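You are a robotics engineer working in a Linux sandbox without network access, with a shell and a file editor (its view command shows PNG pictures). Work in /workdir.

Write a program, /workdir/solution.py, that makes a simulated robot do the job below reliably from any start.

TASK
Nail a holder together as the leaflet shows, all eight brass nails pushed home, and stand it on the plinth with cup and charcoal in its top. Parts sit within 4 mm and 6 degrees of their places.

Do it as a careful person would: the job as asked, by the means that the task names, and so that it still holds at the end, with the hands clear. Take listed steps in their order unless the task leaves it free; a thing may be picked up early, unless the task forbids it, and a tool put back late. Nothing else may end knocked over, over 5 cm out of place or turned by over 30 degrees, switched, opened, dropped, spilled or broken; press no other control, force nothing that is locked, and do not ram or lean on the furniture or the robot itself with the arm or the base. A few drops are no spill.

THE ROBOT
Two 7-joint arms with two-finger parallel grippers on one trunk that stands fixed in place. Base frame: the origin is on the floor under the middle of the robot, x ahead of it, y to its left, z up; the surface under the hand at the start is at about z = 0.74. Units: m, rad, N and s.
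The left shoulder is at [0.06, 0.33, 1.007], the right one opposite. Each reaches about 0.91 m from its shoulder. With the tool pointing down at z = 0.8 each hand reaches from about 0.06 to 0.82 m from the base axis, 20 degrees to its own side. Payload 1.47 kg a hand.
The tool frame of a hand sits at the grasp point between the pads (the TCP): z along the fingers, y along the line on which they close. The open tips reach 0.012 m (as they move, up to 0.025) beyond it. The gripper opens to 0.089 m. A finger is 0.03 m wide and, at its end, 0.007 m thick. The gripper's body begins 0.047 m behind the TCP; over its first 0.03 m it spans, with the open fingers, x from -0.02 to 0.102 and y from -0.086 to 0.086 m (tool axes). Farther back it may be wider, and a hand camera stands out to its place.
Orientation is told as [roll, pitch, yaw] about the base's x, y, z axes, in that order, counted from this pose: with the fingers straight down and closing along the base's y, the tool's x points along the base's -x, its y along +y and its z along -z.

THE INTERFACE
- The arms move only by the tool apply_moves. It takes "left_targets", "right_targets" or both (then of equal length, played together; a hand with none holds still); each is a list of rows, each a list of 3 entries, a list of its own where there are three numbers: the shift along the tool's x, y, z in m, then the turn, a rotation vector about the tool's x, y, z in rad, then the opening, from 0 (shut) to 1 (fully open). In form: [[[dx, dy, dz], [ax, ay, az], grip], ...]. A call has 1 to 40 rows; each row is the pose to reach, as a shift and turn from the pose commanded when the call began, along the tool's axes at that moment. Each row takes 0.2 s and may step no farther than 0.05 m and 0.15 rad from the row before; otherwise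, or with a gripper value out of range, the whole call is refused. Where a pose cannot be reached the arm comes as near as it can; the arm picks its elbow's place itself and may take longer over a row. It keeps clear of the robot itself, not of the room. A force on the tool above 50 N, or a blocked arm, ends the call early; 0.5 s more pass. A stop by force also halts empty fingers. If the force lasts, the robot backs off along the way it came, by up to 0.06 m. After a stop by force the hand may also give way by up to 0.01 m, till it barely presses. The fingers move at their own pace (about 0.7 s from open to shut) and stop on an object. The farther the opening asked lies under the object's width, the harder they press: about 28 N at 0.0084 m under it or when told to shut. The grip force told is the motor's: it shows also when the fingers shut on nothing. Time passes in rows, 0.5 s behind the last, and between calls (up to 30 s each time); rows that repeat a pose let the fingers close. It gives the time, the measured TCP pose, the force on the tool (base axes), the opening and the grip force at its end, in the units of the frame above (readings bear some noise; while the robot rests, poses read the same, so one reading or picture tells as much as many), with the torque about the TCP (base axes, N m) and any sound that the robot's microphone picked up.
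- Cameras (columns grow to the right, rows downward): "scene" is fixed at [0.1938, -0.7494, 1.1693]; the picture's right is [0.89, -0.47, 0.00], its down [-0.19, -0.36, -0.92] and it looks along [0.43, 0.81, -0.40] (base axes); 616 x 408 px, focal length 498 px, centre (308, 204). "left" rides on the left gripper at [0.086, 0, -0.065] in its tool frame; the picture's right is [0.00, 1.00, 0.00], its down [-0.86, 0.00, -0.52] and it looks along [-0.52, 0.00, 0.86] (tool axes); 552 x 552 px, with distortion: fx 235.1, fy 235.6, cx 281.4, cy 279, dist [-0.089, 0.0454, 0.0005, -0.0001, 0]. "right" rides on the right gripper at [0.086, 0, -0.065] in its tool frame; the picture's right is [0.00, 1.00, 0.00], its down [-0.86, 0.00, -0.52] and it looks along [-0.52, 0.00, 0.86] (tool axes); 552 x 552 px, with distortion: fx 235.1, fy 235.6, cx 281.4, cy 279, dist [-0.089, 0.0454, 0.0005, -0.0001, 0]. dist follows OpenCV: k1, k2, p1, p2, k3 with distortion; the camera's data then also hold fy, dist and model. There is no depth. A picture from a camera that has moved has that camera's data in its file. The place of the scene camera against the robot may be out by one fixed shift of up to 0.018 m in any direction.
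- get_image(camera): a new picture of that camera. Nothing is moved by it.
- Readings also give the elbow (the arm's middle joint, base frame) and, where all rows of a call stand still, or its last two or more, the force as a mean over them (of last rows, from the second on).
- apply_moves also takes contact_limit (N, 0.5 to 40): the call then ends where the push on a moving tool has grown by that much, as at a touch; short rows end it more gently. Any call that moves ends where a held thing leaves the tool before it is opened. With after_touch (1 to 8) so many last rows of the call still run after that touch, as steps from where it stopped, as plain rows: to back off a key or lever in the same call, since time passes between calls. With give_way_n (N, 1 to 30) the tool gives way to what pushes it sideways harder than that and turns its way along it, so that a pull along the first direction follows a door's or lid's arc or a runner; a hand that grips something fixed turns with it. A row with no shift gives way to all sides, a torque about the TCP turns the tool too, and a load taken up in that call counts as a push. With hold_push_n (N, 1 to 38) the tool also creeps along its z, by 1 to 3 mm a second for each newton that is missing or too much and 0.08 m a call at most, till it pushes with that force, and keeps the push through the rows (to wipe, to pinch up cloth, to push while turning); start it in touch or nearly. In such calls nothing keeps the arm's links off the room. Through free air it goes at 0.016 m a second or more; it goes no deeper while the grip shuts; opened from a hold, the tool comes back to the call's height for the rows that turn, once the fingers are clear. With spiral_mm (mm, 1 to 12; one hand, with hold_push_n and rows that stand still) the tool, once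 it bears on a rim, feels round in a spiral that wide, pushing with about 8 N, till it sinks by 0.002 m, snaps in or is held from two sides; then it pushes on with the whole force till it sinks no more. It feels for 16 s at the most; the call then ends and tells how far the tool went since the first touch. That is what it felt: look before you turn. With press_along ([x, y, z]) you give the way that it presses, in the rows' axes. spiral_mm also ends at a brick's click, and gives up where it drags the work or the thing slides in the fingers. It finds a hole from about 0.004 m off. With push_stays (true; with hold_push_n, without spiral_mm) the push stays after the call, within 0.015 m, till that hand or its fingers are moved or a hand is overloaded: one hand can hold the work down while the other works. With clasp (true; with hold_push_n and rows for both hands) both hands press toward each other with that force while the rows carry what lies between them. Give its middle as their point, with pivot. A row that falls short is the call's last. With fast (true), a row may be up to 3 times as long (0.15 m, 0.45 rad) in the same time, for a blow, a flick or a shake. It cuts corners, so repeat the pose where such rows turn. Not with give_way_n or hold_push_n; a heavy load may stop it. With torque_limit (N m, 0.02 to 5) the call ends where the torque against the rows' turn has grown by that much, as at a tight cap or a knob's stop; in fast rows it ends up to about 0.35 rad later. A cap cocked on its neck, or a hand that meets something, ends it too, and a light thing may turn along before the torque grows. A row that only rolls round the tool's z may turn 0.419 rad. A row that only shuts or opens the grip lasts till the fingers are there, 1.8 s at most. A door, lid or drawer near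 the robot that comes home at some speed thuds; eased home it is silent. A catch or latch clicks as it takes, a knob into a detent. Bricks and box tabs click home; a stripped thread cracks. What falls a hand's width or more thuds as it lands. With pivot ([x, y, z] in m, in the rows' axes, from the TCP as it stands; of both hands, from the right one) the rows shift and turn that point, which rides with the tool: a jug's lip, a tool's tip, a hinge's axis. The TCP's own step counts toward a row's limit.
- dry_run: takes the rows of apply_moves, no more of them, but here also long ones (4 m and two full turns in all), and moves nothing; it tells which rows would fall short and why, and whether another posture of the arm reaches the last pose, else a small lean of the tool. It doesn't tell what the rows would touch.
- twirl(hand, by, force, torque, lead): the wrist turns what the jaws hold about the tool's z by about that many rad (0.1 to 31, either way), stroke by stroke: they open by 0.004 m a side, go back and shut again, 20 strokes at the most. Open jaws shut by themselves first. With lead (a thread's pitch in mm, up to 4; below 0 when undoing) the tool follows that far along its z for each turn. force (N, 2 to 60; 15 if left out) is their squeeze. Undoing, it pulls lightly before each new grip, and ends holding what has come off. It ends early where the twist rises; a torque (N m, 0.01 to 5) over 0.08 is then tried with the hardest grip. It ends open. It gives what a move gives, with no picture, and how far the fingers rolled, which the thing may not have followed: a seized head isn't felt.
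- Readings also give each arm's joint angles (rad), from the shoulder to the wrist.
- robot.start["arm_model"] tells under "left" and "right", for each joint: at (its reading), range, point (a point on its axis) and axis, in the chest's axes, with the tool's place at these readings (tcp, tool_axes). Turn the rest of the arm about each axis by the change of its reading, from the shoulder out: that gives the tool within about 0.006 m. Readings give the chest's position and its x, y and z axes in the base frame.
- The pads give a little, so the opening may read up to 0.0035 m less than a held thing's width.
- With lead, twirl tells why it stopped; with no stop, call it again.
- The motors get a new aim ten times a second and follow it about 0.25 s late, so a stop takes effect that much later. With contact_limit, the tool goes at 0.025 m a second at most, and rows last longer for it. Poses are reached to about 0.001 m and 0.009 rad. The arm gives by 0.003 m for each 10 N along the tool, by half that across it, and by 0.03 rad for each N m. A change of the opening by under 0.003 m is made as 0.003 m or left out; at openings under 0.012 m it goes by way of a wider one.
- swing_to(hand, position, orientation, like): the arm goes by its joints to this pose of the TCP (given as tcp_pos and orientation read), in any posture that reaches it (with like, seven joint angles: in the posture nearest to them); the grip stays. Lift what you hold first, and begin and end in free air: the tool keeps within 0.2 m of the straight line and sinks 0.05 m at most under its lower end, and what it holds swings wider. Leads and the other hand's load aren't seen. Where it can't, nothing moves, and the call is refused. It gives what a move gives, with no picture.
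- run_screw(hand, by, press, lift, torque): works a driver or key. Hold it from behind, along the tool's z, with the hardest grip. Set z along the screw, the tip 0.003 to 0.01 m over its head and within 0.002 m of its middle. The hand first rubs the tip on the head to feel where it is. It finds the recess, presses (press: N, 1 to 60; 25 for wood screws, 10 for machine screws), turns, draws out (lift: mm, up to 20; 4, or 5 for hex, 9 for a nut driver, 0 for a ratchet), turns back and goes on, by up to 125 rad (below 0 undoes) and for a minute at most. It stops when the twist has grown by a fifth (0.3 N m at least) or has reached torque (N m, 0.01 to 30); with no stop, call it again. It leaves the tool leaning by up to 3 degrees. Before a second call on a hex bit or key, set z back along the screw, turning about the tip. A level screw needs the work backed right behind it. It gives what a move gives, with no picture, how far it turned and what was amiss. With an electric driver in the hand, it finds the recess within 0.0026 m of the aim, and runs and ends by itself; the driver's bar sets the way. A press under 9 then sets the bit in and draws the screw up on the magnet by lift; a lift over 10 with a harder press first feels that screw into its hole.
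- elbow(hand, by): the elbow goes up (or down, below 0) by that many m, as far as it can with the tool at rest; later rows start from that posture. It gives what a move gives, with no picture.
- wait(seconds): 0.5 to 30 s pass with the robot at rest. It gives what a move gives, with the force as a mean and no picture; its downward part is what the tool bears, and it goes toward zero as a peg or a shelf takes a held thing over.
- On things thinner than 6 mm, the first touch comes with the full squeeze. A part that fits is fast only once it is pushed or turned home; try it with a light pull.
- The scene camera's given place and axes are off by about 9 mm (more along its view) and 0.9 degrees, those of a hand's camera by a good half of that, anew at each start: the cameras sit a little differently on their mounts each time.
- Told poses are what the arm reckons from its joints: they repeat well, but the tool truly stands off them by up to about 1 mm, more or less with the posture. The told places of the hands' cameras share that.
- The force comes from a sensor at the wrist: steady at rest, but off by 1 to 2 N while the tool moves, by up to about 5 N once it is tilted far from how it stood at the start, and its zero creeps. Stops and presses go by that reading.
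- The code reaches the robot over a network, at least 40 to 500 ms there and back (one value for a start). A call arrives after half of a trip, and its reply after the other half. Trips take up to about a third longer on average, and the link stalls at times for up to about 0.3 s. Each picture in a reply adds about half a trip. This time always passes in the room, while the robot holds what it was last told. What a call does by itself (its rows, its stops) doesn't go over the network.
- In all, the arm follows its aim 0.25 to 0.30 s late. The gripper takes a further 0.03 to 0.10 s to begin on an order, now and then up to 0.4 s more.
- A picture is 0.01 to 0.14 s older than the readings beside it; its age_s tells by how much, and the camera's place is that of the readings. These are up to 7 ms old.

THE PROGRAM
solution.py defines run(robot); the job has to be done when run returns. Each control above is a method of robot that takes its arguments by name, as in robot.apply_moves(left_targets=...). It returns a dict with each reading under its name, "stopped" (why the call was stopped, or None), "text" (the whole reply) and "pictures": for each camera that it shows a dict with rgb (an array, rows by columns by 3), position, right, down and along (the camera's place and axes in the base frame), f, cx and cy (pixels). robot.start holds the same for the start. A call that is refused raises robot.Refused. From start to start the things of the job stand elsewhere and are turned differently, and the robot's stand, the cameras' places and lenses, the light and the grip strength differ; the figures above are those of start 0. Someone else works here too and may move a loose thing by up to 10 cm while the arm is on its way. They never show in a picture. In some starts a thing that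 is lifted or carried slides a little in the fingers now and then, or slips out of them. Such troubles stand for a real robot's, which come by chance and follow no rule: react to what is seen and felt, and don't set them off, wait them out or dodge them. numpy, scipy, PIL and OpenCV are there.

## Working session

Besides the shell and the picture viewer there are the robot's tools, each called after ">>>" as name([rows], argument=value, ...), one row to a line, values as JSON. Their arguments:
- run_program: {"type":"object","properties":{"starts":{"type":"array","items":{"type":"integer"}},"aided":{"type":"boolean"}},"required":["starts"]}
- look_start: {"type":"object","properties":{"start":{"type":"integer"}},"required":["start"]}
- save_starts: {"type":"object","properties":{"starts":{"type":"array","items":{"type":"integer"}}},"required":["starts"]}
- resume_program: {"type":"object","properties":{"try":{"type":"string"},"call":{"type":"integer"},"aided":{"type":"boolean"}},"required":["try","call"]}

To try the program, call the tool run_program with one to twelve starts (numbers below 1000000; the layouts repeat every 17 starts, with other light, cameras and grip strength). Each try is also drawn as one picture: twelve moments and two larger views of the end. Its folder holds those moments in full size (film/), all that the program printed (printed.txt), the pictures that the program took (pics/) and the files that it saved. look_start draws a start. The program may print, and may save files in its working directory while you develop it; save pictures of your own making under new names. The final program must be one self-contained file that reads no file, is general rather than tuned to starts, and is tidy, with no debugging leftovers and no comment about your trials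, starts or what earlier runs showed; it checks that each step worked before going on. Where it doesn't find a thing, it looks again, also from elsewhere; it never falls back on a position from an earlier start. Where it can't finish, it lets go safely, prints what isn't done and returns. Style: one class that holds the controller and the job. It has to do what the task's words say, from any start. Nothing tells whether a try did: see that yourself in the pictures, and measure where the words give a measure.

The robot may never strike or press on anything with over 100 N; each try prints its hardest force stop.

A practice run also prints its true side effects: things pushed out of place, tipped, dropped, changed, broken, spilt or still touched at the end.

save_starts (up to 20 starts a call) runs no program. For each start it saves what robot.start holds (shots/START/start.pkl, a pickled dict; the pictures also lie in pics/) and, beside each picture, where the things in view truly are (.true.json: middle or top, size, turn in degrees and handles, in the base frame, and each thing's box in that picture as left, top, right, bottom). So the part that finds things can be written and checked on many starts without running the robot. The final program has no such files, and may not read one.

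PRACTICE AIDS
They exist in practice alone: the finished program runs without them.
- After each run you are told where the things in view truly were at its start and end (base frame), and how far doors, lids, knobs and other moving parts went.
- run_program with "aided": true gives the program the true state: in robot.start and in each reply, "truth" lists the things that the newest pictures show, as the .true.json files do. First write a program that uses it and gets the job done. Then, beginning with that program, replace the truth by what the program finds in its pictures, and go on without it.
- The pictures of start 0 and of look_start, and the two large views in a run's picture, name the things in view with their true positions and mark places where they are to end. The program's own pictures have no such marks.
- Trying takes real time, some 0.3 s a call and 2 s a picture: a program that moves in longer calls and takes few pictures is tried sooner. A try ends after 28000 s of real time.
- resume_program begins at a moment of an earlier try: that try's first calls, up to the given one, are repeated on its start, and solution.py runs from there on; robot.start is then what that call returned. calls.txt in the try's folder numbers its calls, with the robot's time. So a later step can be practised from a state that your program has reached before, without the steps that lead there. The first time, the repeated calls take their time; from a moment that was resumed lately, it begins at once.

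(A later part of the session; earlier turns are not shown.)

```bash
cd /workdir && cat src/f_job.py
```

```text
TRIES = 12
AIR = 25 * MM
STEEP = np.cos(42 * DEG)


class Trouble(Exception):
    """A step didn't work."""


class NoWay(Trouble):
    """A move wasn't begun, as no way was found for it."""


class Missed(Trouble):
    """A nail didn't find its hole."""


def thing(name, shape, pose):
    return SimpleNamespace(name=name, shape=shape, pose=pose, size=norm(shape.corners).max(), lost=False, grip=None,
                           kind=KINDS.get(name.rstrip(" 0123456789")))


def hand_at(pose, width):
    return thing("hand", whole_hand(int(round(width / MM))), pose)


def solids_of(items):
    return [planes for item in items for planes in solids_at(item.shape, item.pose)]


def gaps(points, items):
    """How far points are from the things, up to 0.15 m."""
    out = np.full(points.shape[:-1], 0.15)
    for item in items:
        near = norm(points - item.pose[:3, 3]) < item.size + 0.15
        if near.any():
            out[near] = np.minimum(out[near], gap_to(carry(inverse(item.pose), points[near]), item.shape.solids))
    return out


def clearance(poses, width, items, load=None):
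    """The room to spare between the things and a hand with its load, at each of the poses."""
    points, room = hand_probes(int(round(width / MM)))
    if load:
        outline = np.vstack([load.shape.corners, edge_samples(load.shape, 15 * MM).points])
        points, room = np.vstack([points, carry(load.pose, outline)]), np.r_[room, np.zeros(len(outline))]
    return (gaps(np.array([carry(pose, points) for pose in poses]), items) - room).min(1)


def ways_out(poses):
    """Where a hand withdraws to from each of the poses: up if it points down, else back."""
    return np.where(poses[..., 2:3, 2:3] < -STEEP, shift(z=0.07) @ poses, poses @ shift(z=-0.07))


def access(poses, width, items):
    """The room to spare for a hand on its way to and from each of the poses."""
    return np.min([clearance(stage, width, items) for stage in np.linspace(poses, ways_out(poses), 3)], 0)


def can_pass(first, second):
    """Whether the first grip is a sure one, and leaves room for another hand to have the second."""
    return first.play < 8 * MM and clearance([second.tool], second.opening, [hand_at(first.tool, first.opening)])[0] > MM


def squeeze(room):
    """The cost of having little room."""
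    return np.interp(room / MM, (-100, 0, 1.5, 5), (200, 7, 2, 0))


def apart(a, b):
    """The distance and the angle between two poses."""
    return norm(a[:3, 3] - b[:3, 3]), norm(rotvec(inverse(a) @ b))


def close(a, b, distance, angle):
    return np.less(apart(a, b), (distance, angle)).all()


def sits(item, pose, slack=4 * MM):
    """Whether no corner of a thing stands out by more than the slack from the room that it would take at a pose."""
    return gap_to(carry(inverse(pose) @ item.pose, item.shape.corners), item.shape.solids).max() < slack


class Job:
    """The controller of the two arms, and the job that they do."""

    def __init__(self, robot):
        self.robot = robot
        self.readings = dict(robot.start)
        chest = shift(*self.readings["chest position"])
        chest[:3, :3] = Rotation.from_matrix(np.transpose(self.readings["chest axes"])).as_matrix()
        self.arm = {hand: arm_from(self.readings["arm_model"][hand], chest) for hand in OTHER}
        self.aim = {hand: self.measured(hand) for hand in OTHER}
        self.opening = {hand: WIDE_OPEN for hand in OTHER}
        self.mounts = {hand: [] for hand in OTHER}
        self.correction = {hand: None for hand in OTHER}
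        self.load = {hand: None for hand in OTHER}
        self.things = {}
        self.nails_seen, self.nails_left = 0, 2 * len(HOLES)
        self.standing, self.snapped = None, False
        self.chance, self.variety = np.random.default_rng(0), 0
        self.note("table", box((-2000, 2000), (-2000, 2000), (-500, 0)), shift(z=TABLE_TOP))

    # Readings

    def measured(self, hand):
        pose = np.eye(4)
        pose[:3, :3] = Rotation.from_euler("xyz", self.readings[hand + "_orientation"]).as_matrix()
        return placed(pose @ DOWN, self.readings[hand + "_tcp_pos"])

    def joints(self, hand):
        return np.array(self.readings[hand + "_joint angles"])

    def width(self, hand):
        return self.readings[hand + "_width"]

    def force(self, hand):
        return np.array(self.readings[hand + "_force"])

    # What is where

    def note(self, name, shape, pose):
        self.things[name] = thing(name, shape, pose)
        return self.things[name]

    def others(self, *names):
        return [item for name, item in self.things.items() if name not in names and not item.lost]

    def loose_nails(self):
        return [item for item in self.others() if item.shape is NAIL]

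    def bulk(self, hand, pose=None):
        """A hand, its load and its arm as things, where they are or at another pose."""
        posture = self.joints(hand) if pose is None else self.plan(hand, [pose])[1]
        pose, load = self.aim[hand] if pose is None else pose, self.load[hand]
        items = [hand_at(pose, self.width(hand))] + ([thing(load.name, load.shape, pose @ load.pose)] if load else [])
        if posture is not None:
            _, (elbow,), (wrist,) = forward(self.arm[hand], posture)
            items += [thing("arm", LIMB, placed(turn_between([0, 0, 1], unit(elbow - end)), end)) for end in (wrist, self.arm[hand].point[0])]
        return items

    def room(self, hand, poses, width=None):
        """The room round a hand and its load at each pose. The other arm counts as thicker than it is."""
        width, load = width or self.width(hand), self.load[hand]
        return np.minimum(clearance(poses, width, self.others(), load), clearance(poses, width, self.bulk(OTHER[hand]), load) - 15 * MM)

    # Planning

    def cheapest(self, options, judge=lambda option: 0):
        """Of (cost, option) pairs, the best option once the judge's cost is added. After trouble, chance has a say."""
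        best, least = None, np.inf
        costs = np.array([cost for cost, _ in options]) + self.chance.uniform(0, self.variety ** 0.75, len(options))
        for i in np.argsort(costs):
            if costs[i] + 0.15 >= least:
                break
            cost = costs[i] + judge(options[i][1])
            if cost < least:
                best, least = options[i][1], cost
        return best

    def awkwardness(self, hand, postures):
        """A cost of postures: near joint limits, stretched, twisted, with a low elbow or with the arm near something."""
        arm = self.arm[hand]
        _, elbow, wrist = forward(arm, postures)
        spare = np.minimum(postures - arm.range[:, 0], arm.range[:, 1] - postures)
        stretch = norm(wrist - arm.point[0])
        room = gaps(np.stack([elbow * part + wrist * (1 - part) for part in (0, 0.4, 1)], 1), self.others()).min(1)
        cost = (12 * (np.maximum(0.5 - spare, 0) ** 2).sum(1) + 0.3 * postures[:, 2] ** 2 + 0.25 * postures[:, 4] ** 2
                + 40 * np.maximum(stretch - longest(arm) + 0.03, 0) + 60 * np.maximum(0.37 - stretch, 0) ** 2
                + 1.5 * np.maximum(-postures[:, 5], 0) + 10 * np.maximum(arm.point[0, 2] + 0.08 - elbow[:, 2], 0))
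        return np.where((spare.min(1) > 0.1) & (stretch < longest(arm) - 4 * MM) & (stretch > 0.19) & (room > 0.065), cost, np.inf)

    def plan(self, hand, poses, near=None, haste=0.03):
        """The cost of going through poses that lie close together, and the posture to begin with."""
        later, later_cost = None, None
        for pose in poses[::-1]:
            postures = postures_for(self.arm[hand], pose, 360)
            cost = self.awkwardness(hand, postures) if len(postures) else np.zeros(0)
            postures, cost = postures[cost < np.inf], cost[cost < np.inf] / len(poses)
            if not len(postures):
                return np.inf, None
            if later is not None:
                jump = cdist(postures, later, "sqeuclidean")
                cost = cost + np.where(jump < 2.5, 0.5 * jump + later_cost, np.inf).min(1)
            later, later_cost = postures, cost
        later_cost = later_cost + haste * ((later - (self.joints(hand) if near is None else near)) ** 2).sum(1)
        return later_cost.min(), later[later_cost.argmin()]

    def swing_is_clear(self, hand, needed, start, end):
        parts = np.linspace(0, 1, 7 + int(8 * abs(end - start).max()))
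        poses, elbows, wrists = forward(self.arm[hand], start + parts[:, None] * (end - start))
        path, forearm = poses[:, :3, 3], np.linspace(wrists, elbows, 4)
        return (cdist(path, np.linspace(path[0], path[-1])).min(1).max() < 0.19 and path[:, 2].min() > path[[0, -1], 2].min() - 0.045
                and gaps(forearm, self.others() + self.bulk(OTHER[hand])).min() > 0.06 and self.room(hand, poses).min() > needed)

    def stop_between(self, hand, start, goal, scatter):
        """A posture, chosen by chance, that has the hand over the straight way from one posture to another."""
        arm, part = self.arm[hand], self.chance.uniform(-0.25, 1.25, 1).clip(0, 1)
        posture = start + part * (goal - start) + self.chance.normal(0, scatter, 7)
        first, last, pose = forward(arm, [start, goal, posture])[0]
        place = (first + part * (last - first))[:3, 3]
        offset = np.r_[unit(arm.point[0, :2] - place[:2]) * self.chance.normal(0.1, 0.2), self.chance.uniform(0, 0.6)] * (0.15 + scatter)
        found = self.plan(hand, [placed(pose, place + offset)], posture, 2)[1]
        return posture if found is None else found

    def hazard(self, hand, places):
        """What a way through places costs by the metre: with a load, more when it is high or not over the table."""
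        beyond = self.things["jig"].pose[0, 3] + TABLE[0, 0] + 0.08 - places[..., 0] if self.load[hand] else 0 * places[..., 0]
        return 1 + 30 * beyond.clip(0) + 8 * bool(self.load[hand]) * (places[..., 2] - TABLE_TOP).clip(0)

    def route(self, hand, goal):
        """The postures by way of which an arm best gets to the goal, clear of everything."""
        arm, stops = self.arm[hand], np.array([self.joints(hand), goal])
        needed = min(AIR, *self.room(hand, forward(arm, stops)[0])) - 6 * MM
        clear = functools.lru_cache(None)(lambda i, j: self.swing_is_clear(hand, needed, stops[i], stops[j]))
        if clear(0, 1) and (not self.load[hand] or norm(stops[1] - stops[0]) < 1.5):
            return []
        for scatter in (0.05, 0.25, 0.35, 0.45):
            more = np.array([self.stop_between(hand, *stops[:2], scatter) for _ in range(50)])
            poses = forward(arm, more)[0]
            stops = np.vstack([stops, more[(self.awkwardness(hand, more) < 12) & (self.room(hand, poses) > AIR) & (poses[:, 0, 3] > 0.25)]])
            swings = np.linspace(stops[:, None], stops[None], 5)
            places = forward(arm, swings.reshape(-1, 7))[0][:, :3, 3].reshape(swings.shape[:3] + (3,))
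            costs = 0.1 + ((norm(np.diff(places, axis=0)) + 0.02 * norm(swings[1] - swings[0])) * self.hazard(hand, (places[1:] + places[:-1]) / 2)).sum(0)
            for _ in range(200):
                path, before = [1], dijkstra(costs, indices=0, return_predecessors=True)[1]
                while path[0]:
                    path.insert(0, before[path[0]])
                blocked = [leg for leg in zip(path, path[1:]) if not clear(*leg)]
                if not blocked:
                    return stops[path[1:-1]]
                costs[tuple(np.transpose(blocked))] += 1000
        raise NoWay(f"the {hand} arm finds no free way")

    def clear_of(self, hand, pose, wanted=AIR, least=0.0, opening=None):
        """The nearest pose with the room wanted that a straight way joins to a pose. The fingers may have another opening on that way."""
        if not least and self.room(hand, [pose])[0] > wanted:
            return pose
        up, back, home = np.array([0, 0, 1]), -pose[:3, 2], unit(self.arm[hand].point[0] - pose[:3, 3])
        distances, options = np.arange(0, 0.2, 0.005), []
        direct = (up, back) if self.load[hand] or back[2] > STEEP else (back,)
        for direction in direct if least else (up, back, up + back, up + home, back + home, home, up + (0, SIDE[hand], 0)):
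            poses = [shift(*unit(direction) * far) @ pose for far in distances]
            room = self.room(hand, poses)
            passage = self.room(hand, poses, opening) if opening else room
            passage = np.minimum(passage, 4 * passage)
            loss = np.maximum.accumulate(np.minimum(np.maximum.accumulate(passage), 10 * MM) - passage).clip(0)
            cost = 20 * distances + (loss + (wanted + 3 * MM - room).clip(0) / 3 + (least - distances).clip(0)) / MM + 0.7 * bool(options)
            options.append((cost.min(), poses[cost.argmin()]))
        return min(options, key=lambda option: option[0] + 9 * (self.plan(hand, [option[1], pose])[0] == np.inf))[1]

    # Moving

    def swing(self, hand, pose, posture, splits=3):
        """Goes to a pose by the joints. A way that the robot refuses is gone in parts, the shortest ones by feel."""
        angles = Rotation.from_matrix((pose @ DOWN)[:3, :3]).as_euler("xyz")
        try:
            self.readings.update(self.robot.swing_to(hand=hand, position=pose[:3, 3].tolist(),
                                                     orientation=angles.tolist(), like=posture.tolist()))
        except self.robot.Refused:
            self.log("refused", splits, pose @ DOWN, posture)  #dev
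            middle = (self.joints(hand) + posture) / 2
            if splits:
                self.swing(hand, forward(self.arm[hand], middle)[0][0], middle, splits - 1)
                self.swing(hand, pose, posture, splits - 1)
            else:
                self.move(hand, pose, contact_limit=8)
        self.aim[hand] = pose
        self.trace("swing", hand)  #dev
        if self.readings["stopped"] or not close(self.measured(hand), pose, 5 * MM, 0.05):
            self.readings.update(self.robot.wait(seconds=1))
            self.aim[hand] = self.measured(hand)
            self.trace("wait", hand)  #dev
            self.check_holds()
            raise Trouble(f"the {hand} arm was stopped on its way")
        self.check_holds()

    def withdraw(self, hand):
        pose = self.clear_of(hand, self.aim[hand])
        if pose is not self.aim[hand]:
            self.move(hand, pose, **{"contact_limit": 15} if self.room(hand, [self.aim[hand]])[0] < 5 * MM else {})

    def travel(self, hand, pose, *onward):
        """Takes a hand through free air to a pose, in a posture that also suits the poses onward."""
        if close(self.aim[hand], pose, 0.04, 0.5):
            room = self.room(hand, np.linspace(self.aim[hand], pose, 9))
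            if room.min() > room[[0, -1]].min() - MM:
                self.move(hand, pose)
                return
        self.withdraw(hand)
        gate = self.clear_of(hand, pose)
        cost, posture = self.plan(hand, [gate, pose, *onward])
        if cost == np.inf:
            raise NoWay(f"a pose is out of the {hand} arm's reach")
        for stop in self.route(hand, posture):
            self.swing(hand, forward(self.arm[hand], stop)[0][0], stop)
        self.swing(hand, gate, posture)
        if gate is not pose:
            self.move(hand, pose)

    def move(self, hand, pose, creep=0.0, step=1.2 * MM, **options):
        """Moves a hand straight to a pose, the last stretch in short steps. Tells whether nothing stopped it."""
        start = self.aim[hand]
        change = inverse(start) @ pose
        way, angle = change[:3, 3], rotvec(change)
        slow = min(1.0, creep / max(norm(way), 1e-6))
        brisk = int(np.ceil((1 - slow) * max(norm(angle) / 0.1, norm(way) / 0.02, 0.5)))
        parts = np.r_[np.linspace(0, 1 - slow, brisk + 1)[1:],
                      np.linspace(1 - slow, 1, min(int(np.ceil(slow * max(norm(way) / step, norm(angle) / 0.03, 0.5))), 40 - brisk) + 1)[1:]]
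        rows = [[(way * part).tolist(), (angle * part).tolist(), self.opening[hand] / WIDE_OPEN] for part in parts]
        self.readings.update(self.robot.apply_moves(**{hand + "_targets": rows}, **options))
        self.aim[hand] = pose
        self.snapped |= "snap" in self.readings["text"]
        self.trace("move", hand)  #dev
        arrived = not self.readings["stopped"] and close(self.measured(hand), pose, (15 + 1.5 * norm(self.force(hand))) * MM, 0.1)
        if not arrived:
            got = np.clip((inverse(start) @ self.measured(hand))[:3, 3] @ way / max(way @ way, 1e-12), 0, 1)
            on_line = start @ nudge(got * np.r_[way, angle])
            self.aim[hand] = on_line if close(on_line, self.measured(hand), 3 * MM, 0.03) else self.measured(hand)
        self.check_holds()
        return arrived

    def press(self, hand, goal, most):
        """Pushes straight toward a pose till it is reached or the force is at its most, which is less after a snap, and eases off.

        The arm sags sideways under the load, which is made up for step by step.
        """
        idle, way = self.force(hand), unit((goal - self.aim[hand])[:3, 3])
        self.move(hand, goal, 1, 0.8 * MM, contact_limit=3)
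        for _ in range(30):
            missing = (goal - self.measured(hand))[:3, 3]
            self.log("   press", missing @ way / MM, (missing - missing @ way * way) / MM, (idle - self.force(hand)) @ way, ((idle - self.force(hand)) - (idle - self.force(hand)) @ way * way)[:2])  #dev
            if missing @ way < 0.5 * MM or (idle - self.force(hand)) @ way > (min(most, 23) if self.snapped else most):
                break
            self.move(hand, shift(*missing + (3 * MM - missing @ way) * way) @ self.aim[hand], 1)
        self.move(hand, shift(*-(missing @ way) * way) @ goal, 1, 4 * MM)

    def set_fingers(self, hand, width):
        width = float(np.clip(width, 0, WIDE_OPEN))
        if width != self.opening[hand]:
            self.opening[hand] = width
            self.move(hand, self.aim[hand])
        return self.width(hand)

    def check_holds(self):
        for hand, load in self.load.items():
            if load and self.width(hand) < self.opening[hand] + MM:
                self.load[hand] = None
                if not self.load[OTHER[hand]]:
                    self.note(load.name, load.shape, self.aim[hand] @ load.pose).lost = True
                raise Trouble(f"the {load.name} slipped out of the {hand} hand")

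    # Seeing

    def picture(self, hand):
        picture = self.robot.get_image(camera=hand)["pictures"][hand]
        self.mounts[hand].append(inverse(self.measured(hand)) @ told_camera(picture))
        mount = np.mean(self.mounts[hand], 0)
        mount[:3, :3] = Rotation.from_matrix(mount[:3, :3]).as_matrix()
        known = self.correction[hand] is not None
        view = make_view(picture, mount, self.correction[hand] if known else np.eye(4), self.width(hand), (2.5 if known else 8) * MM)
        view.partner = solids_of([hand_at(self.measured(OTHER[hand]), self.width(OTHER[hand]))])
        self.keep(hand, picture, view)  #dev
        return view

    def look(self, hand, point, distance, yaw, along=(0, 0, -1)):
        """Takes a picture of a point, looking about along a direction, with the hand turned as near to the yaw as it can be."""
        def fault(pose):
            ray = point - carry(pose, EYE)
            return 15 * abs(norm(ray) - distance) + norm((unit(ray) - along) * (1.4, 1.4, 5)) ** 2 + 12 * (1 - unit(ray) @ pose[:3, :3] @ SIGHT)

        def judge(pose):
            if self.room(hand, [pose])[0] < 12 * MM:
                return np.inf
            return self.plan(hand, [pose])[0] + 3 * hidden(carry(pose, EYE), point + AROUND, screens).mean()

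        screens = [planes for planes in solids_of(self.others() + self.bulk(OTHER[hand])[:1]) if gap_to(point[None], [planes])[0] > 6 * MM]
        (x, y), options = unit(point[:2] - self.arm[hand].point[0, :2]), []
        for angle, lean, farther in itertools.product(np.arange(-180, 180, 30) * DEG, np.arange(0, 61, 12) * DEG, (0, 0.025, 0.05, 0.09, 0.16)):
            pose = turn(y * lean, -x * lean) @ turn(z=yaw + angle) @ DOWN
            pose = placed(pose, point - pose[:3, :3] @ (SIGHT * (distance + farther) + EYE))
            options.append((0.5 * lean + abs(angle) + fault(pose), pose))
        pose = self.cheapest(options, judge)
        if pose is None:
            raise NoWay(f"the {hand} hand can't look there")
        self.travel(hand, pose)
        return self.picture(hand)

    def make_way(self, hand, work):
        """Takes a hand to its own side of where its partner is going to work, unless it is there."""
        def in_the_way(pose, bulk):
            room = min(clearance([pose], self.width(hand), avoid, self.load[hand])[0], clearance(partner_poses, WIDE_OPEN, bulk).min())
            return room < 0.08 or SIDE[hand] * (pose[1, 3] - work[1, 3]) < 0.05

        def judge(pose):
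            free = self.room(hand, [pose])[0] > AIR and not in_the_way(pose, self.bulk(hand, pose))
            return self.plan(hand, [pose], haste=0.2)[0] if free else np.inf

        partner_poses = work, shift(z=0.08) @ work
        avoid = [item for pose in partner_poses for item in self.bulk(OTHER[hand], pose)]
        if in_the_way(self.aim[hand], self.bulk(hand)):
            places = (0.42, 0.17, 0.22), (0.42, 0.3, 0.22), (0.4, 0.45, 0.25), (0.33, 0.58, 0.27), (0.25, 0.72, 0.36)
            pose = self.cheapest([(4 * y, shift(x, SIDE[hand] * y, TABLE_TOP + z) @ turn(z=yaw * DEG) @ DOWN)
                                  for yaw in range(0, 360, 45) for x, y, z in places], judge)
            if pose is not None:
                self.travel(hand, pose)
```

```bash
cd /workdir && cat src/g_find.py src/h_handle.py
```

```text
    # Finding

    def find_jig(self):
        view = self.picture(LEFT)
        for point in ((0.55, 0.1), (0.65, 0.25), (0.45, -0.05), None):
            guess = search([view], JIG, shift(z=TABLE_TOP), (0.3, -0.3), (0.9, 0.45), np.arange(-30, 31, 2) * DEG, 1, 4 * MM)[0][1]
            if jig_in(view, guess, 0.02, np.arange(-2, 3) * DEG)[1] > 0.45:
                return guess
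            if point:
                view = self.look(LEFT, np.r_[point, TABLE_TOP], 0.42, 0)
        raise Trouble("the jig isn't to be seen")

    def survey(self):
        """Looks the table over, calibrates both cameras on the jig and finds the things."""
        jig = self.find_jig()
        self.note("jig", JIG, jig)
        self.note("borders", BORDERS, jig)
        self.note("unseen", union(box((-300, 400), (-600, 600), (0, 90)), moved(LEAFLET, shift(0.1))), jig)
        views = {LEFT: [], RIGHT: []}
        for hand, x, y, distance, yaw in SURVEY:
            views[hand].append(self.look(hand, carry(jig, [x, y, 0.02]), distance, yaw * DEG + 0.4 * self.variety))
        jigs = []
        for hand in (RIGHT, LEFT):
            nearest = sorted(views[hand], key=lambda view: norm(view.camera[:2, 3] - jig[:2, 3]))[:4]
            jig, agreement, self.correction[hand] = calibrated(nearest, jig)
            jigs.append(jig)
            self.log("calibrated", hand, agreement, jig, self.correction[hand])  #dev
            if agreement < 0.5:
                raise Trouble(f"the {hand} camera can't be calibrated on the jig")
            for view in views[hand]:
                view.camera = view.told @ self.correction[hand]
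                view.free = free_of_hand(view, 2.5 * MM)
        del self.things["unseen"]
        jig = shift(*np.mean(jigs, 0)[:3, 3]) @ turn(z=heading(np.mean(jigs, 0)))
        self.note("jig", JIG, jig)
        self.note("borders", BORDERS, jig)
        views = views[LEFT] + views[RIGHT]
        foot = search(views, LEAFLET, shift(z=TABLE_TOP), carry(jig, [0.05, -0.2, 0]), carry(jig, [0.25, 0.2, 0]),
                      heading(jig) + np.arange(-10, 11, 2) * DEG, 1, 5 * MM)[0][1]
        self.note("leaflet", LEAFLET, fit_pose(views, LEAFLET, foot, LYING, solids_at(JIG, jig))[0])
        for name in ("keyhole panel 1", "keyhole panel 2", "side panel 1", "side panel 2", "plinth", "nail block", "cup", "charcoal"):
            self.locate(name, views, *(jig[:2, 3] + TABLE))
        for name, (shape, panel) in STANDS.items():
            first, second = self.things[panel + " 1"].pose, self.things[panel + " 2"].pose
            self.note(name, shape, shift(*(first[:2, 3] + second[:2, 3]) / 2, TABLE_TOP) @ turn(z=heading(first)))
        self.locate_nails(views, *(jig[:2, 3] + TABLE))

    def locate(self, name, views, low, high):
        """Searches the views for a thing that rests in its usual way between two corners."""
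        kind, others, best = KINDS[name.rstrip(" 12")], self.others(name, *STANDS), 0.2
        for score, pose in search(views, kind.shape, shift(z=TABLE_TOP) @ kind.rest, low, high, kind.yaws, 10):
            if score * 0.95 > best:
                pose, agreement, _ = fit_pose(views, kind.shape, pose, LYING, solids_of(others), (4, 2, 1.5))
                core = carry(pose, 0.7 * kind.shape.corners + 0.3 * kind.shape.corners.mean(0))
                if score * agreement > best and gaps(core, others).min() > 0:
                    best = score * agreement
                    self.note(name, kind.shape, pose)
        self.log("located", name, best, self.things[name].pose if best > 0.2 else None)  #dev
        if best <= 0.2:
            raise Trouble(f"the {name} isn't to be seen")

    def new_brass(self, views, low, high):
        """Where the views show brass between two corners that isn't a known nail, loose or driven."""
        jig, items = self.things["jig"].pose, [item for item in self.others("table") if item.shape is not NAIL]
        holes = np.vstack([carry(jig @ bay @ FACE_PLACE, HOLES) for bay in (BAY_A, BAY_B)])[:-self.nails_left]
        for plainness, spot in brass_spots(views, solids_of(items), low, high):
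            if gaps(spot[None], self.loose_nails())[0] > 3 * MM and (norm(holes - spot) > 8 * MM).all():
                yield plainness, spot, solids_of(items)

    def note_nail(self, kind, pose):
        self.nails_seen += 1
        return self.note(f"{kind} {self.nails_seen}", NAIL, pose)

    def locate_nails(self, views, low, high):
        for plainness, spot, solids in self.new_brass(views, low, high):
            if len(self.loose_nails()) < self.nails_left and plainness > 0.09:
                pose, like = resting_nail(views, spot, solids, LYING_NAILS)
                self.log("nail", plainness, like, pose)  #dev
                if like * plainness > 0.085:
                    self.note_nail("nail", pose)

    def looks_at(self, points, distance=0.25, yaws=()):
        """Views of as many of the points as a free hand can look at."""
        views = []
        for point, yaw in zip(points, [*yaws, *self.chance.uniform(0.5, 1.5, len(points)) * np.pi]):
            hand = min(OTHER, key=lambda hand: norm(point - self.arm[hand].point[0]) + bool(self.load[hand]))
            with contextlib.suppress(NoWay):
                self.make_way(OTHER[hand], shift(*point) @ shift(z=distance - 0.07) @ DOWN)
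                self.set_fingers(hand, WIDE_OPEN)
                views.append(self.look(hand, point, distance, yaw))
        if not views:
            raise Trouble("no hand can look there")
        return views

    def lookouts(self, place=None):
        """Views with the corners of the area that they cover: first round a place, if given, then of the whole table."""
        jig = self.things["jig"].pose
        if place is not None:
            middle = np.clip(place[:2], *(jig[:2, 3] + TABLE * 0.8))
            points = at_height(middle + np.array(circle(0.085, 5)) + self.chance.normal(0, 0.01, (5, 2)), TABLE_TOP + 0.02)
            yield self.looks_at(points), middle - 0.2, middle + 0.2
        points = carry(jig, [(x, y, 0.02) for y in np.linspace(-0.42, 0.38, 7) for x in (-0.15, 0, 0.17) if x <= 0 or abs(y) > 0.25])
        yield self.looks_at(points + self.chance.normal(0, 0.01, points.shape)), *(jig[:2, 3] + TABLE * 1.05)

    def find_nail(self, place=None):
        """Looks for one more nail, with a close look at everything that might be one."""
        for views, low, high in self.lookouts(place):
            for plainness, spot, solids in itertools.islice(self.new_brass(views, low, high), 3 + self.variety):
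                yaws = (np.arange(4) + self.chance.uniform()) * np.pi / 2
                near = self.looks_at([spot - 0.045 * turn(z=yaw)[:3, 0] for yaw in yaws], 0.15, yaws)
                pose, like = fallen_nail(near, spot, solids, self.chance)
                self.log("fallen nail", plainness, spot / MM, like, pose)  #dev
                if like > 0.6:
                    return self.note_nail("fallen nail", pose)
        raise Trouble("a nail isn't to be seen")

    def find_again(self, item):
        """Looks for a thing that has been moved or has fallen, and gives it as it now lies."""
        if item.shape is NAIL:
            del self.things[item.name]
            return self.find_nail(item.pose[:3, 3])
        item.lost, others = True, self.others(item.name)
        for views, low, high in self.lookouts(item.pose[:3, 3]):
            resting = [pose for _, pose in search(views, item.shape, shift(z=TABLE_TOP) @ item.kind.rest, low, high, item.kind.yaws, 6)]
            fits = [weighed_fit(views, item.shape, pose, LYING, others, 1.05) for pose in [item.pose] + resting]
            fits += [weighed_fit(views, item.shape, pose, LOOSE, others, 1)
                     for pose in [item.pose] + search_fallen(views, item.shape, others, low, high, self.chance)]
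            pose, merit = max(fits, key=lambda fit: fit[1])
            self.log("found", item.name, merit, pose, np.array([fit[1] for fit in fits]).round(2))  #dev
            if merit > 0.55 - 0.02 * self.variety:
                return self.note(item.name, item.shape, pose)
        raise Trouble(f"the {item.name} isn't to be seen")

    # Choosing hands and grips

    def ways(self, item, poses, grips, putting=False, hands=(LEFT, RIGHT)):
        """The ways in which a hand can hold a thing at any of the (cost, pose) pairs, the best first."""
        ways, others = [], self.others(item.name, "table")
        for grip in sorted(grips, key=lambda grip: grip.cost):
            if sum(way.cost < grip.cost for way in ways) > 60 and not putting:
                break
            rise, opening = (grip.rise, grip.release) if putting else (np.eye(4), grip.opening)
            tools = np.array([rise @ pose @ grip.tool for _, pose in poses])
            possible = clearance(tools, opening, [self.things["table"]]) > -MM
            if not possible.any() or clearance([grip.tool], opening, [thing("", item.shape, np.eye(4))])[0] < -MM:
                continue
            for (cost, pose), tool, room in zip(itertools.compress(poses, possible), tools[possible], access(tools[possible], opening, others)):
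                for hand in hands if room > 0 else ():
                    crossing = 7 * max(-SIDE[hand] * tool[1, 3] - 0.05, 0) + 30 * max(0.36 - norm(tool[:2, 3] - self.arm[OTHER[hand]].point[0, :2]), 0)
                    effort = self.plan(hand, [ways_out(tool), tool], haste=0.1 * (self.load[hand] is item))[0]
                    if effort < np.inf:
                        ways.append(SimpleNamespace(cost=cost + grip.cost + squeeze(room) + crossing + effort, hand=hand, grip=grip, pose=pose))
        return sorted(ways, key=lambda way: way.cost)

    def picks(self, item, grips):
        """The ways to pick a thing up, or the way in which it is held. A nail is rather pushed than taken awkwardly."""
        holds = [SimpleNamespace(cost=0, hand=hand, grip=item.grip) for hand in OTHER if self.load[hand] is item]
        return holds or [way for way in self.ways(item, [(0, item.pose @ twin) for twin in item.kind.twins], grips)
                         if item.shape is not NAIL or way.cost < 12 + 2 * self.variety]

    def choose(self, item, targets):
        """The best ways to hold a thing one after the other, from picking it up to having it at a target."""
        for first, between, last in ((item.kind.grips, [], item.kind.grips), (item.kind.all_grips, item.kind.between, item.kind.last)):
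            chains = [[pick] for pick in self.picks(item, first)]
            chains += [[pick, SimpleNamespace(cost=grip.cost, hand=OTHER[pick.hand], grip=grip)]
                       for pick, in chains for grip in between if can_pass(pick.grip, grip)]
            last = [*last, item.grip] if item.grip and item.shape is not NAIL else last
            puts = {(put.hand, id(put.grip)): put for put in self.ways(item, targets, last if chains else [], True)[::-1]}
            chains = [chain + [put] for chain in chains for put in puts.values() if put.hand != chain[-1].hand or put.grip is chain[-1].grip]
            best = self.cheapest([(sum(way.cost for way in chain) + 4 * sum(a.hand != b.hand for a, b in zip(chain, chain[1:])), chain) for chain in chains],
                                 lambda chain: 0 if chain[-2].hand == chain[-1].hand or can_pass(chain[-2].grip, chain[-1].grip) else np.inf)
            if best:
                return best
        return None

    def best_target(self, hand, targets):
        """The one of the (cost, pose) targets that a hand can best bring its load to."""
        load = self.load[hand]
        ways = self.ways(load, targets, [load.grip], True, [hand])
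        if not ways:
            raise Trouble(f"there is no room to put the {load.name}")
        return self.cheapest([(way.cost, way.pose) for way in ways])

    def open_spots(self, item, count):
        """(Cost, point) pairs on the table that are easy to reach, with room for a thing and away from the edge."""
        jig = self.things["jig"].pose
        grid = ground_grid(TABLE[0] + 0.05, TABLE[1] - 0.05, 0.01).reshape(-1, 2)
        points = carry(jig, at_height(grid, 0.005))
        room = gaps(points, self.others(item.name, "table")) - min(item.size, 0.06)
        costs = (15 * norm(points[:, :2] - HANDY) + 150 * (0.04 - room).clip(0) + 30 * (TABLE[0, 0] + 0.11 - grid[:, 0]).clip(0)
                 + np.where(room > 0.015, 0, np.inf))
        spots = []
        while len(spots) < count and costs.min() < np.inf:
            spots.append((costs.min(), at_height(points[costs.argmin(), :2], TABLE_TOP)))
            costs[norm(points - spots[-1][1]) < 0.07] = np.inf
        return spots

    def meeting(self, giver, grip, first):
        """Where a hand best holds out its load for its partner to come by way of a first pose and take it with a grip."""
        taker, load = OTHER[giver], self.load[giver]
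        relative = load.pose @ grip.tool
        upright = turn_between(unit(relative[:3, 2] - [0, 0, 1]) * SIDE[giver], [0, 1, 0]) @ shift(*-carry(relative, [0, 0, 0.02]))
        spots = self.open_spots(load, 5)
        spots += [(spots[0][0] + 8, (self.things["jig"].pose[0, 3] + x, 0, TABLE_TOP)) for x in (-0.14, -0.05)]
        options = []
        for (cost, spot), z, yaw, roll, pitch in itertools.product(spots, (0.06, 0.1, 0.15, 0.21, 0.28), both_ways(25), both_ways(25), range(0, 360, 30)):
            pose = shift(*spot) @ shift(z=z) @ turn(z=yaw * DEG) @ turn(x=roll * DEG) @ turn(y=pitch * DEG) @ upright
            pointing = pose[:3, 2] + (pose @ relative)[:3, 2]
            options.append((cost / 2 + 12 * z + (abs(yaw) + abs(roll)) / 80 + norm(pointing) - pointing @ [0.4, 0, -0.9], pose))

        def judge(pose):
            taking = [pose @ load.pose @ first, pose @ relative]
            if clearance([pose], load.width, self.others(), load)[0] < 0.03 or clearance(taking, grip.opening, self.others()).min() < 0.03:
                return np.inf
            cost = self.plan(giver, [pose, pose @ shift(z=-0.07)], haste=0.04)[0]
            return cost + self.plan(taker, taking, haste=0.01)[0] - 1.5 if cost < np.inf else cost

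        pose = self.cheapest(options, judge)
        if pose is None:
            raise Trouble(f"the hands can't meet to pass the {load.name}")
        return pose

    def best_push(self, item):
        """The hand, its pose from the thing's middle and the way with which shut finger tips best push a thing toward the open."""
        def stroke(numbers):
            roll, lean, yaw, bearing, aside, back, far = numbers
            tool = turn(roll, lean) @ turn(z=yaw) @ DOWN
            tips = carry(tool, hand_probes(0)[0])
            lowest = np.r_[np.average(tips[:, :2], 0, np.exp(-tips[:, 2] / (4 * MM))), tips[:, 2].min() - body[:, 2].min()]
            start, end = carry(turn(z=bearing), [(-back, aside, 0), (far - back, aside, 0)])
            return shift(*start - lowest) @ tool, end - start

        def fault(numbers):
            tool, way = stroke(numbers)
            tools = [shift(*middle + part * way + (0, 0, 2 * MM)) @ tool for part in (0, 0.35, 0.7, 1)]
            touch = gaps(body - np.linspace(0, way, 20)[:, None], [hand_at(shift(z=-2 * MM) @ tool, 0)]).min(1)
            shove = way * np.maximum.accumulate(touch < 0).mean()
            free = gaps(middle + body * (1, 1, 0.3) + np.linspace(0, shove, 4)[1:, None], others).min(1)
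            beyond = min(max(overreach(arm, tool) for tool in tools[::3]) for arm in self.arm.values()) + 0.02
            return (squeeze(min(clearance(tools, 0, others).min(), 2 * touch[0])) + 500 * max(beyond, 0) + 4 * norm(numbers[:2])
                    + 6 * abs(numbers[4]) / item.size + 300 * max(0.035 - norm(shove), 0) + 20 * (not shove.any())
                    + 300 * (0.03 - free).clip(0).mean() + (-free).clip(0).sum() / MM + 100 * (norm((middle + shove)[:2] - HANDY) - norm(middle[:2] - HANDY)))

        def judge(option):
            hand, tool, way = option
            tools = [shift(*middle + part * way + (0, 0, 2 * MM)) @ tool for part in np.linspace(0, 1, 9)]
            return self.plan(hand, [shift(z=0.07) @ tools[0], *tools[::8]])[0] if clearance(tools, 0, others).min() > 0 else np.inf

        middle, others, options = item.pose[:3, 3], self.others(item.name, "table"), []
        body = carry(item.pose, np.vstack([item.shape.corners, edge_samples(item.shape, item.size / 5).points])) - middle
        for bearing in np.arange(8) * np.pi / 4:
            bounds = [(-0.7, 0.7), (-0.7, 0.7), (-4, 4), (bearing, bearing + 0.8), (-item.size, item.size), (0, item.size + 0.02), (0.01, 0.06)]
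            best = differential_evolution(fault, bounds, maxiter=30, popsize=5, rng=self.chance, polish=False)
            options += [(best.fun, (hand, *stroke(best.x))) for hand in OTHER]
            self.log("push?", best.fun, stroke(best.x)[0] @ DOWN, stroke(best.x)[1] / MM, best.x[4])  #dev
        best = self.cheapest(options, judge)
        if not best:
            raise Trouble(f"there is no way to shift the {item.name}")
        return best
```

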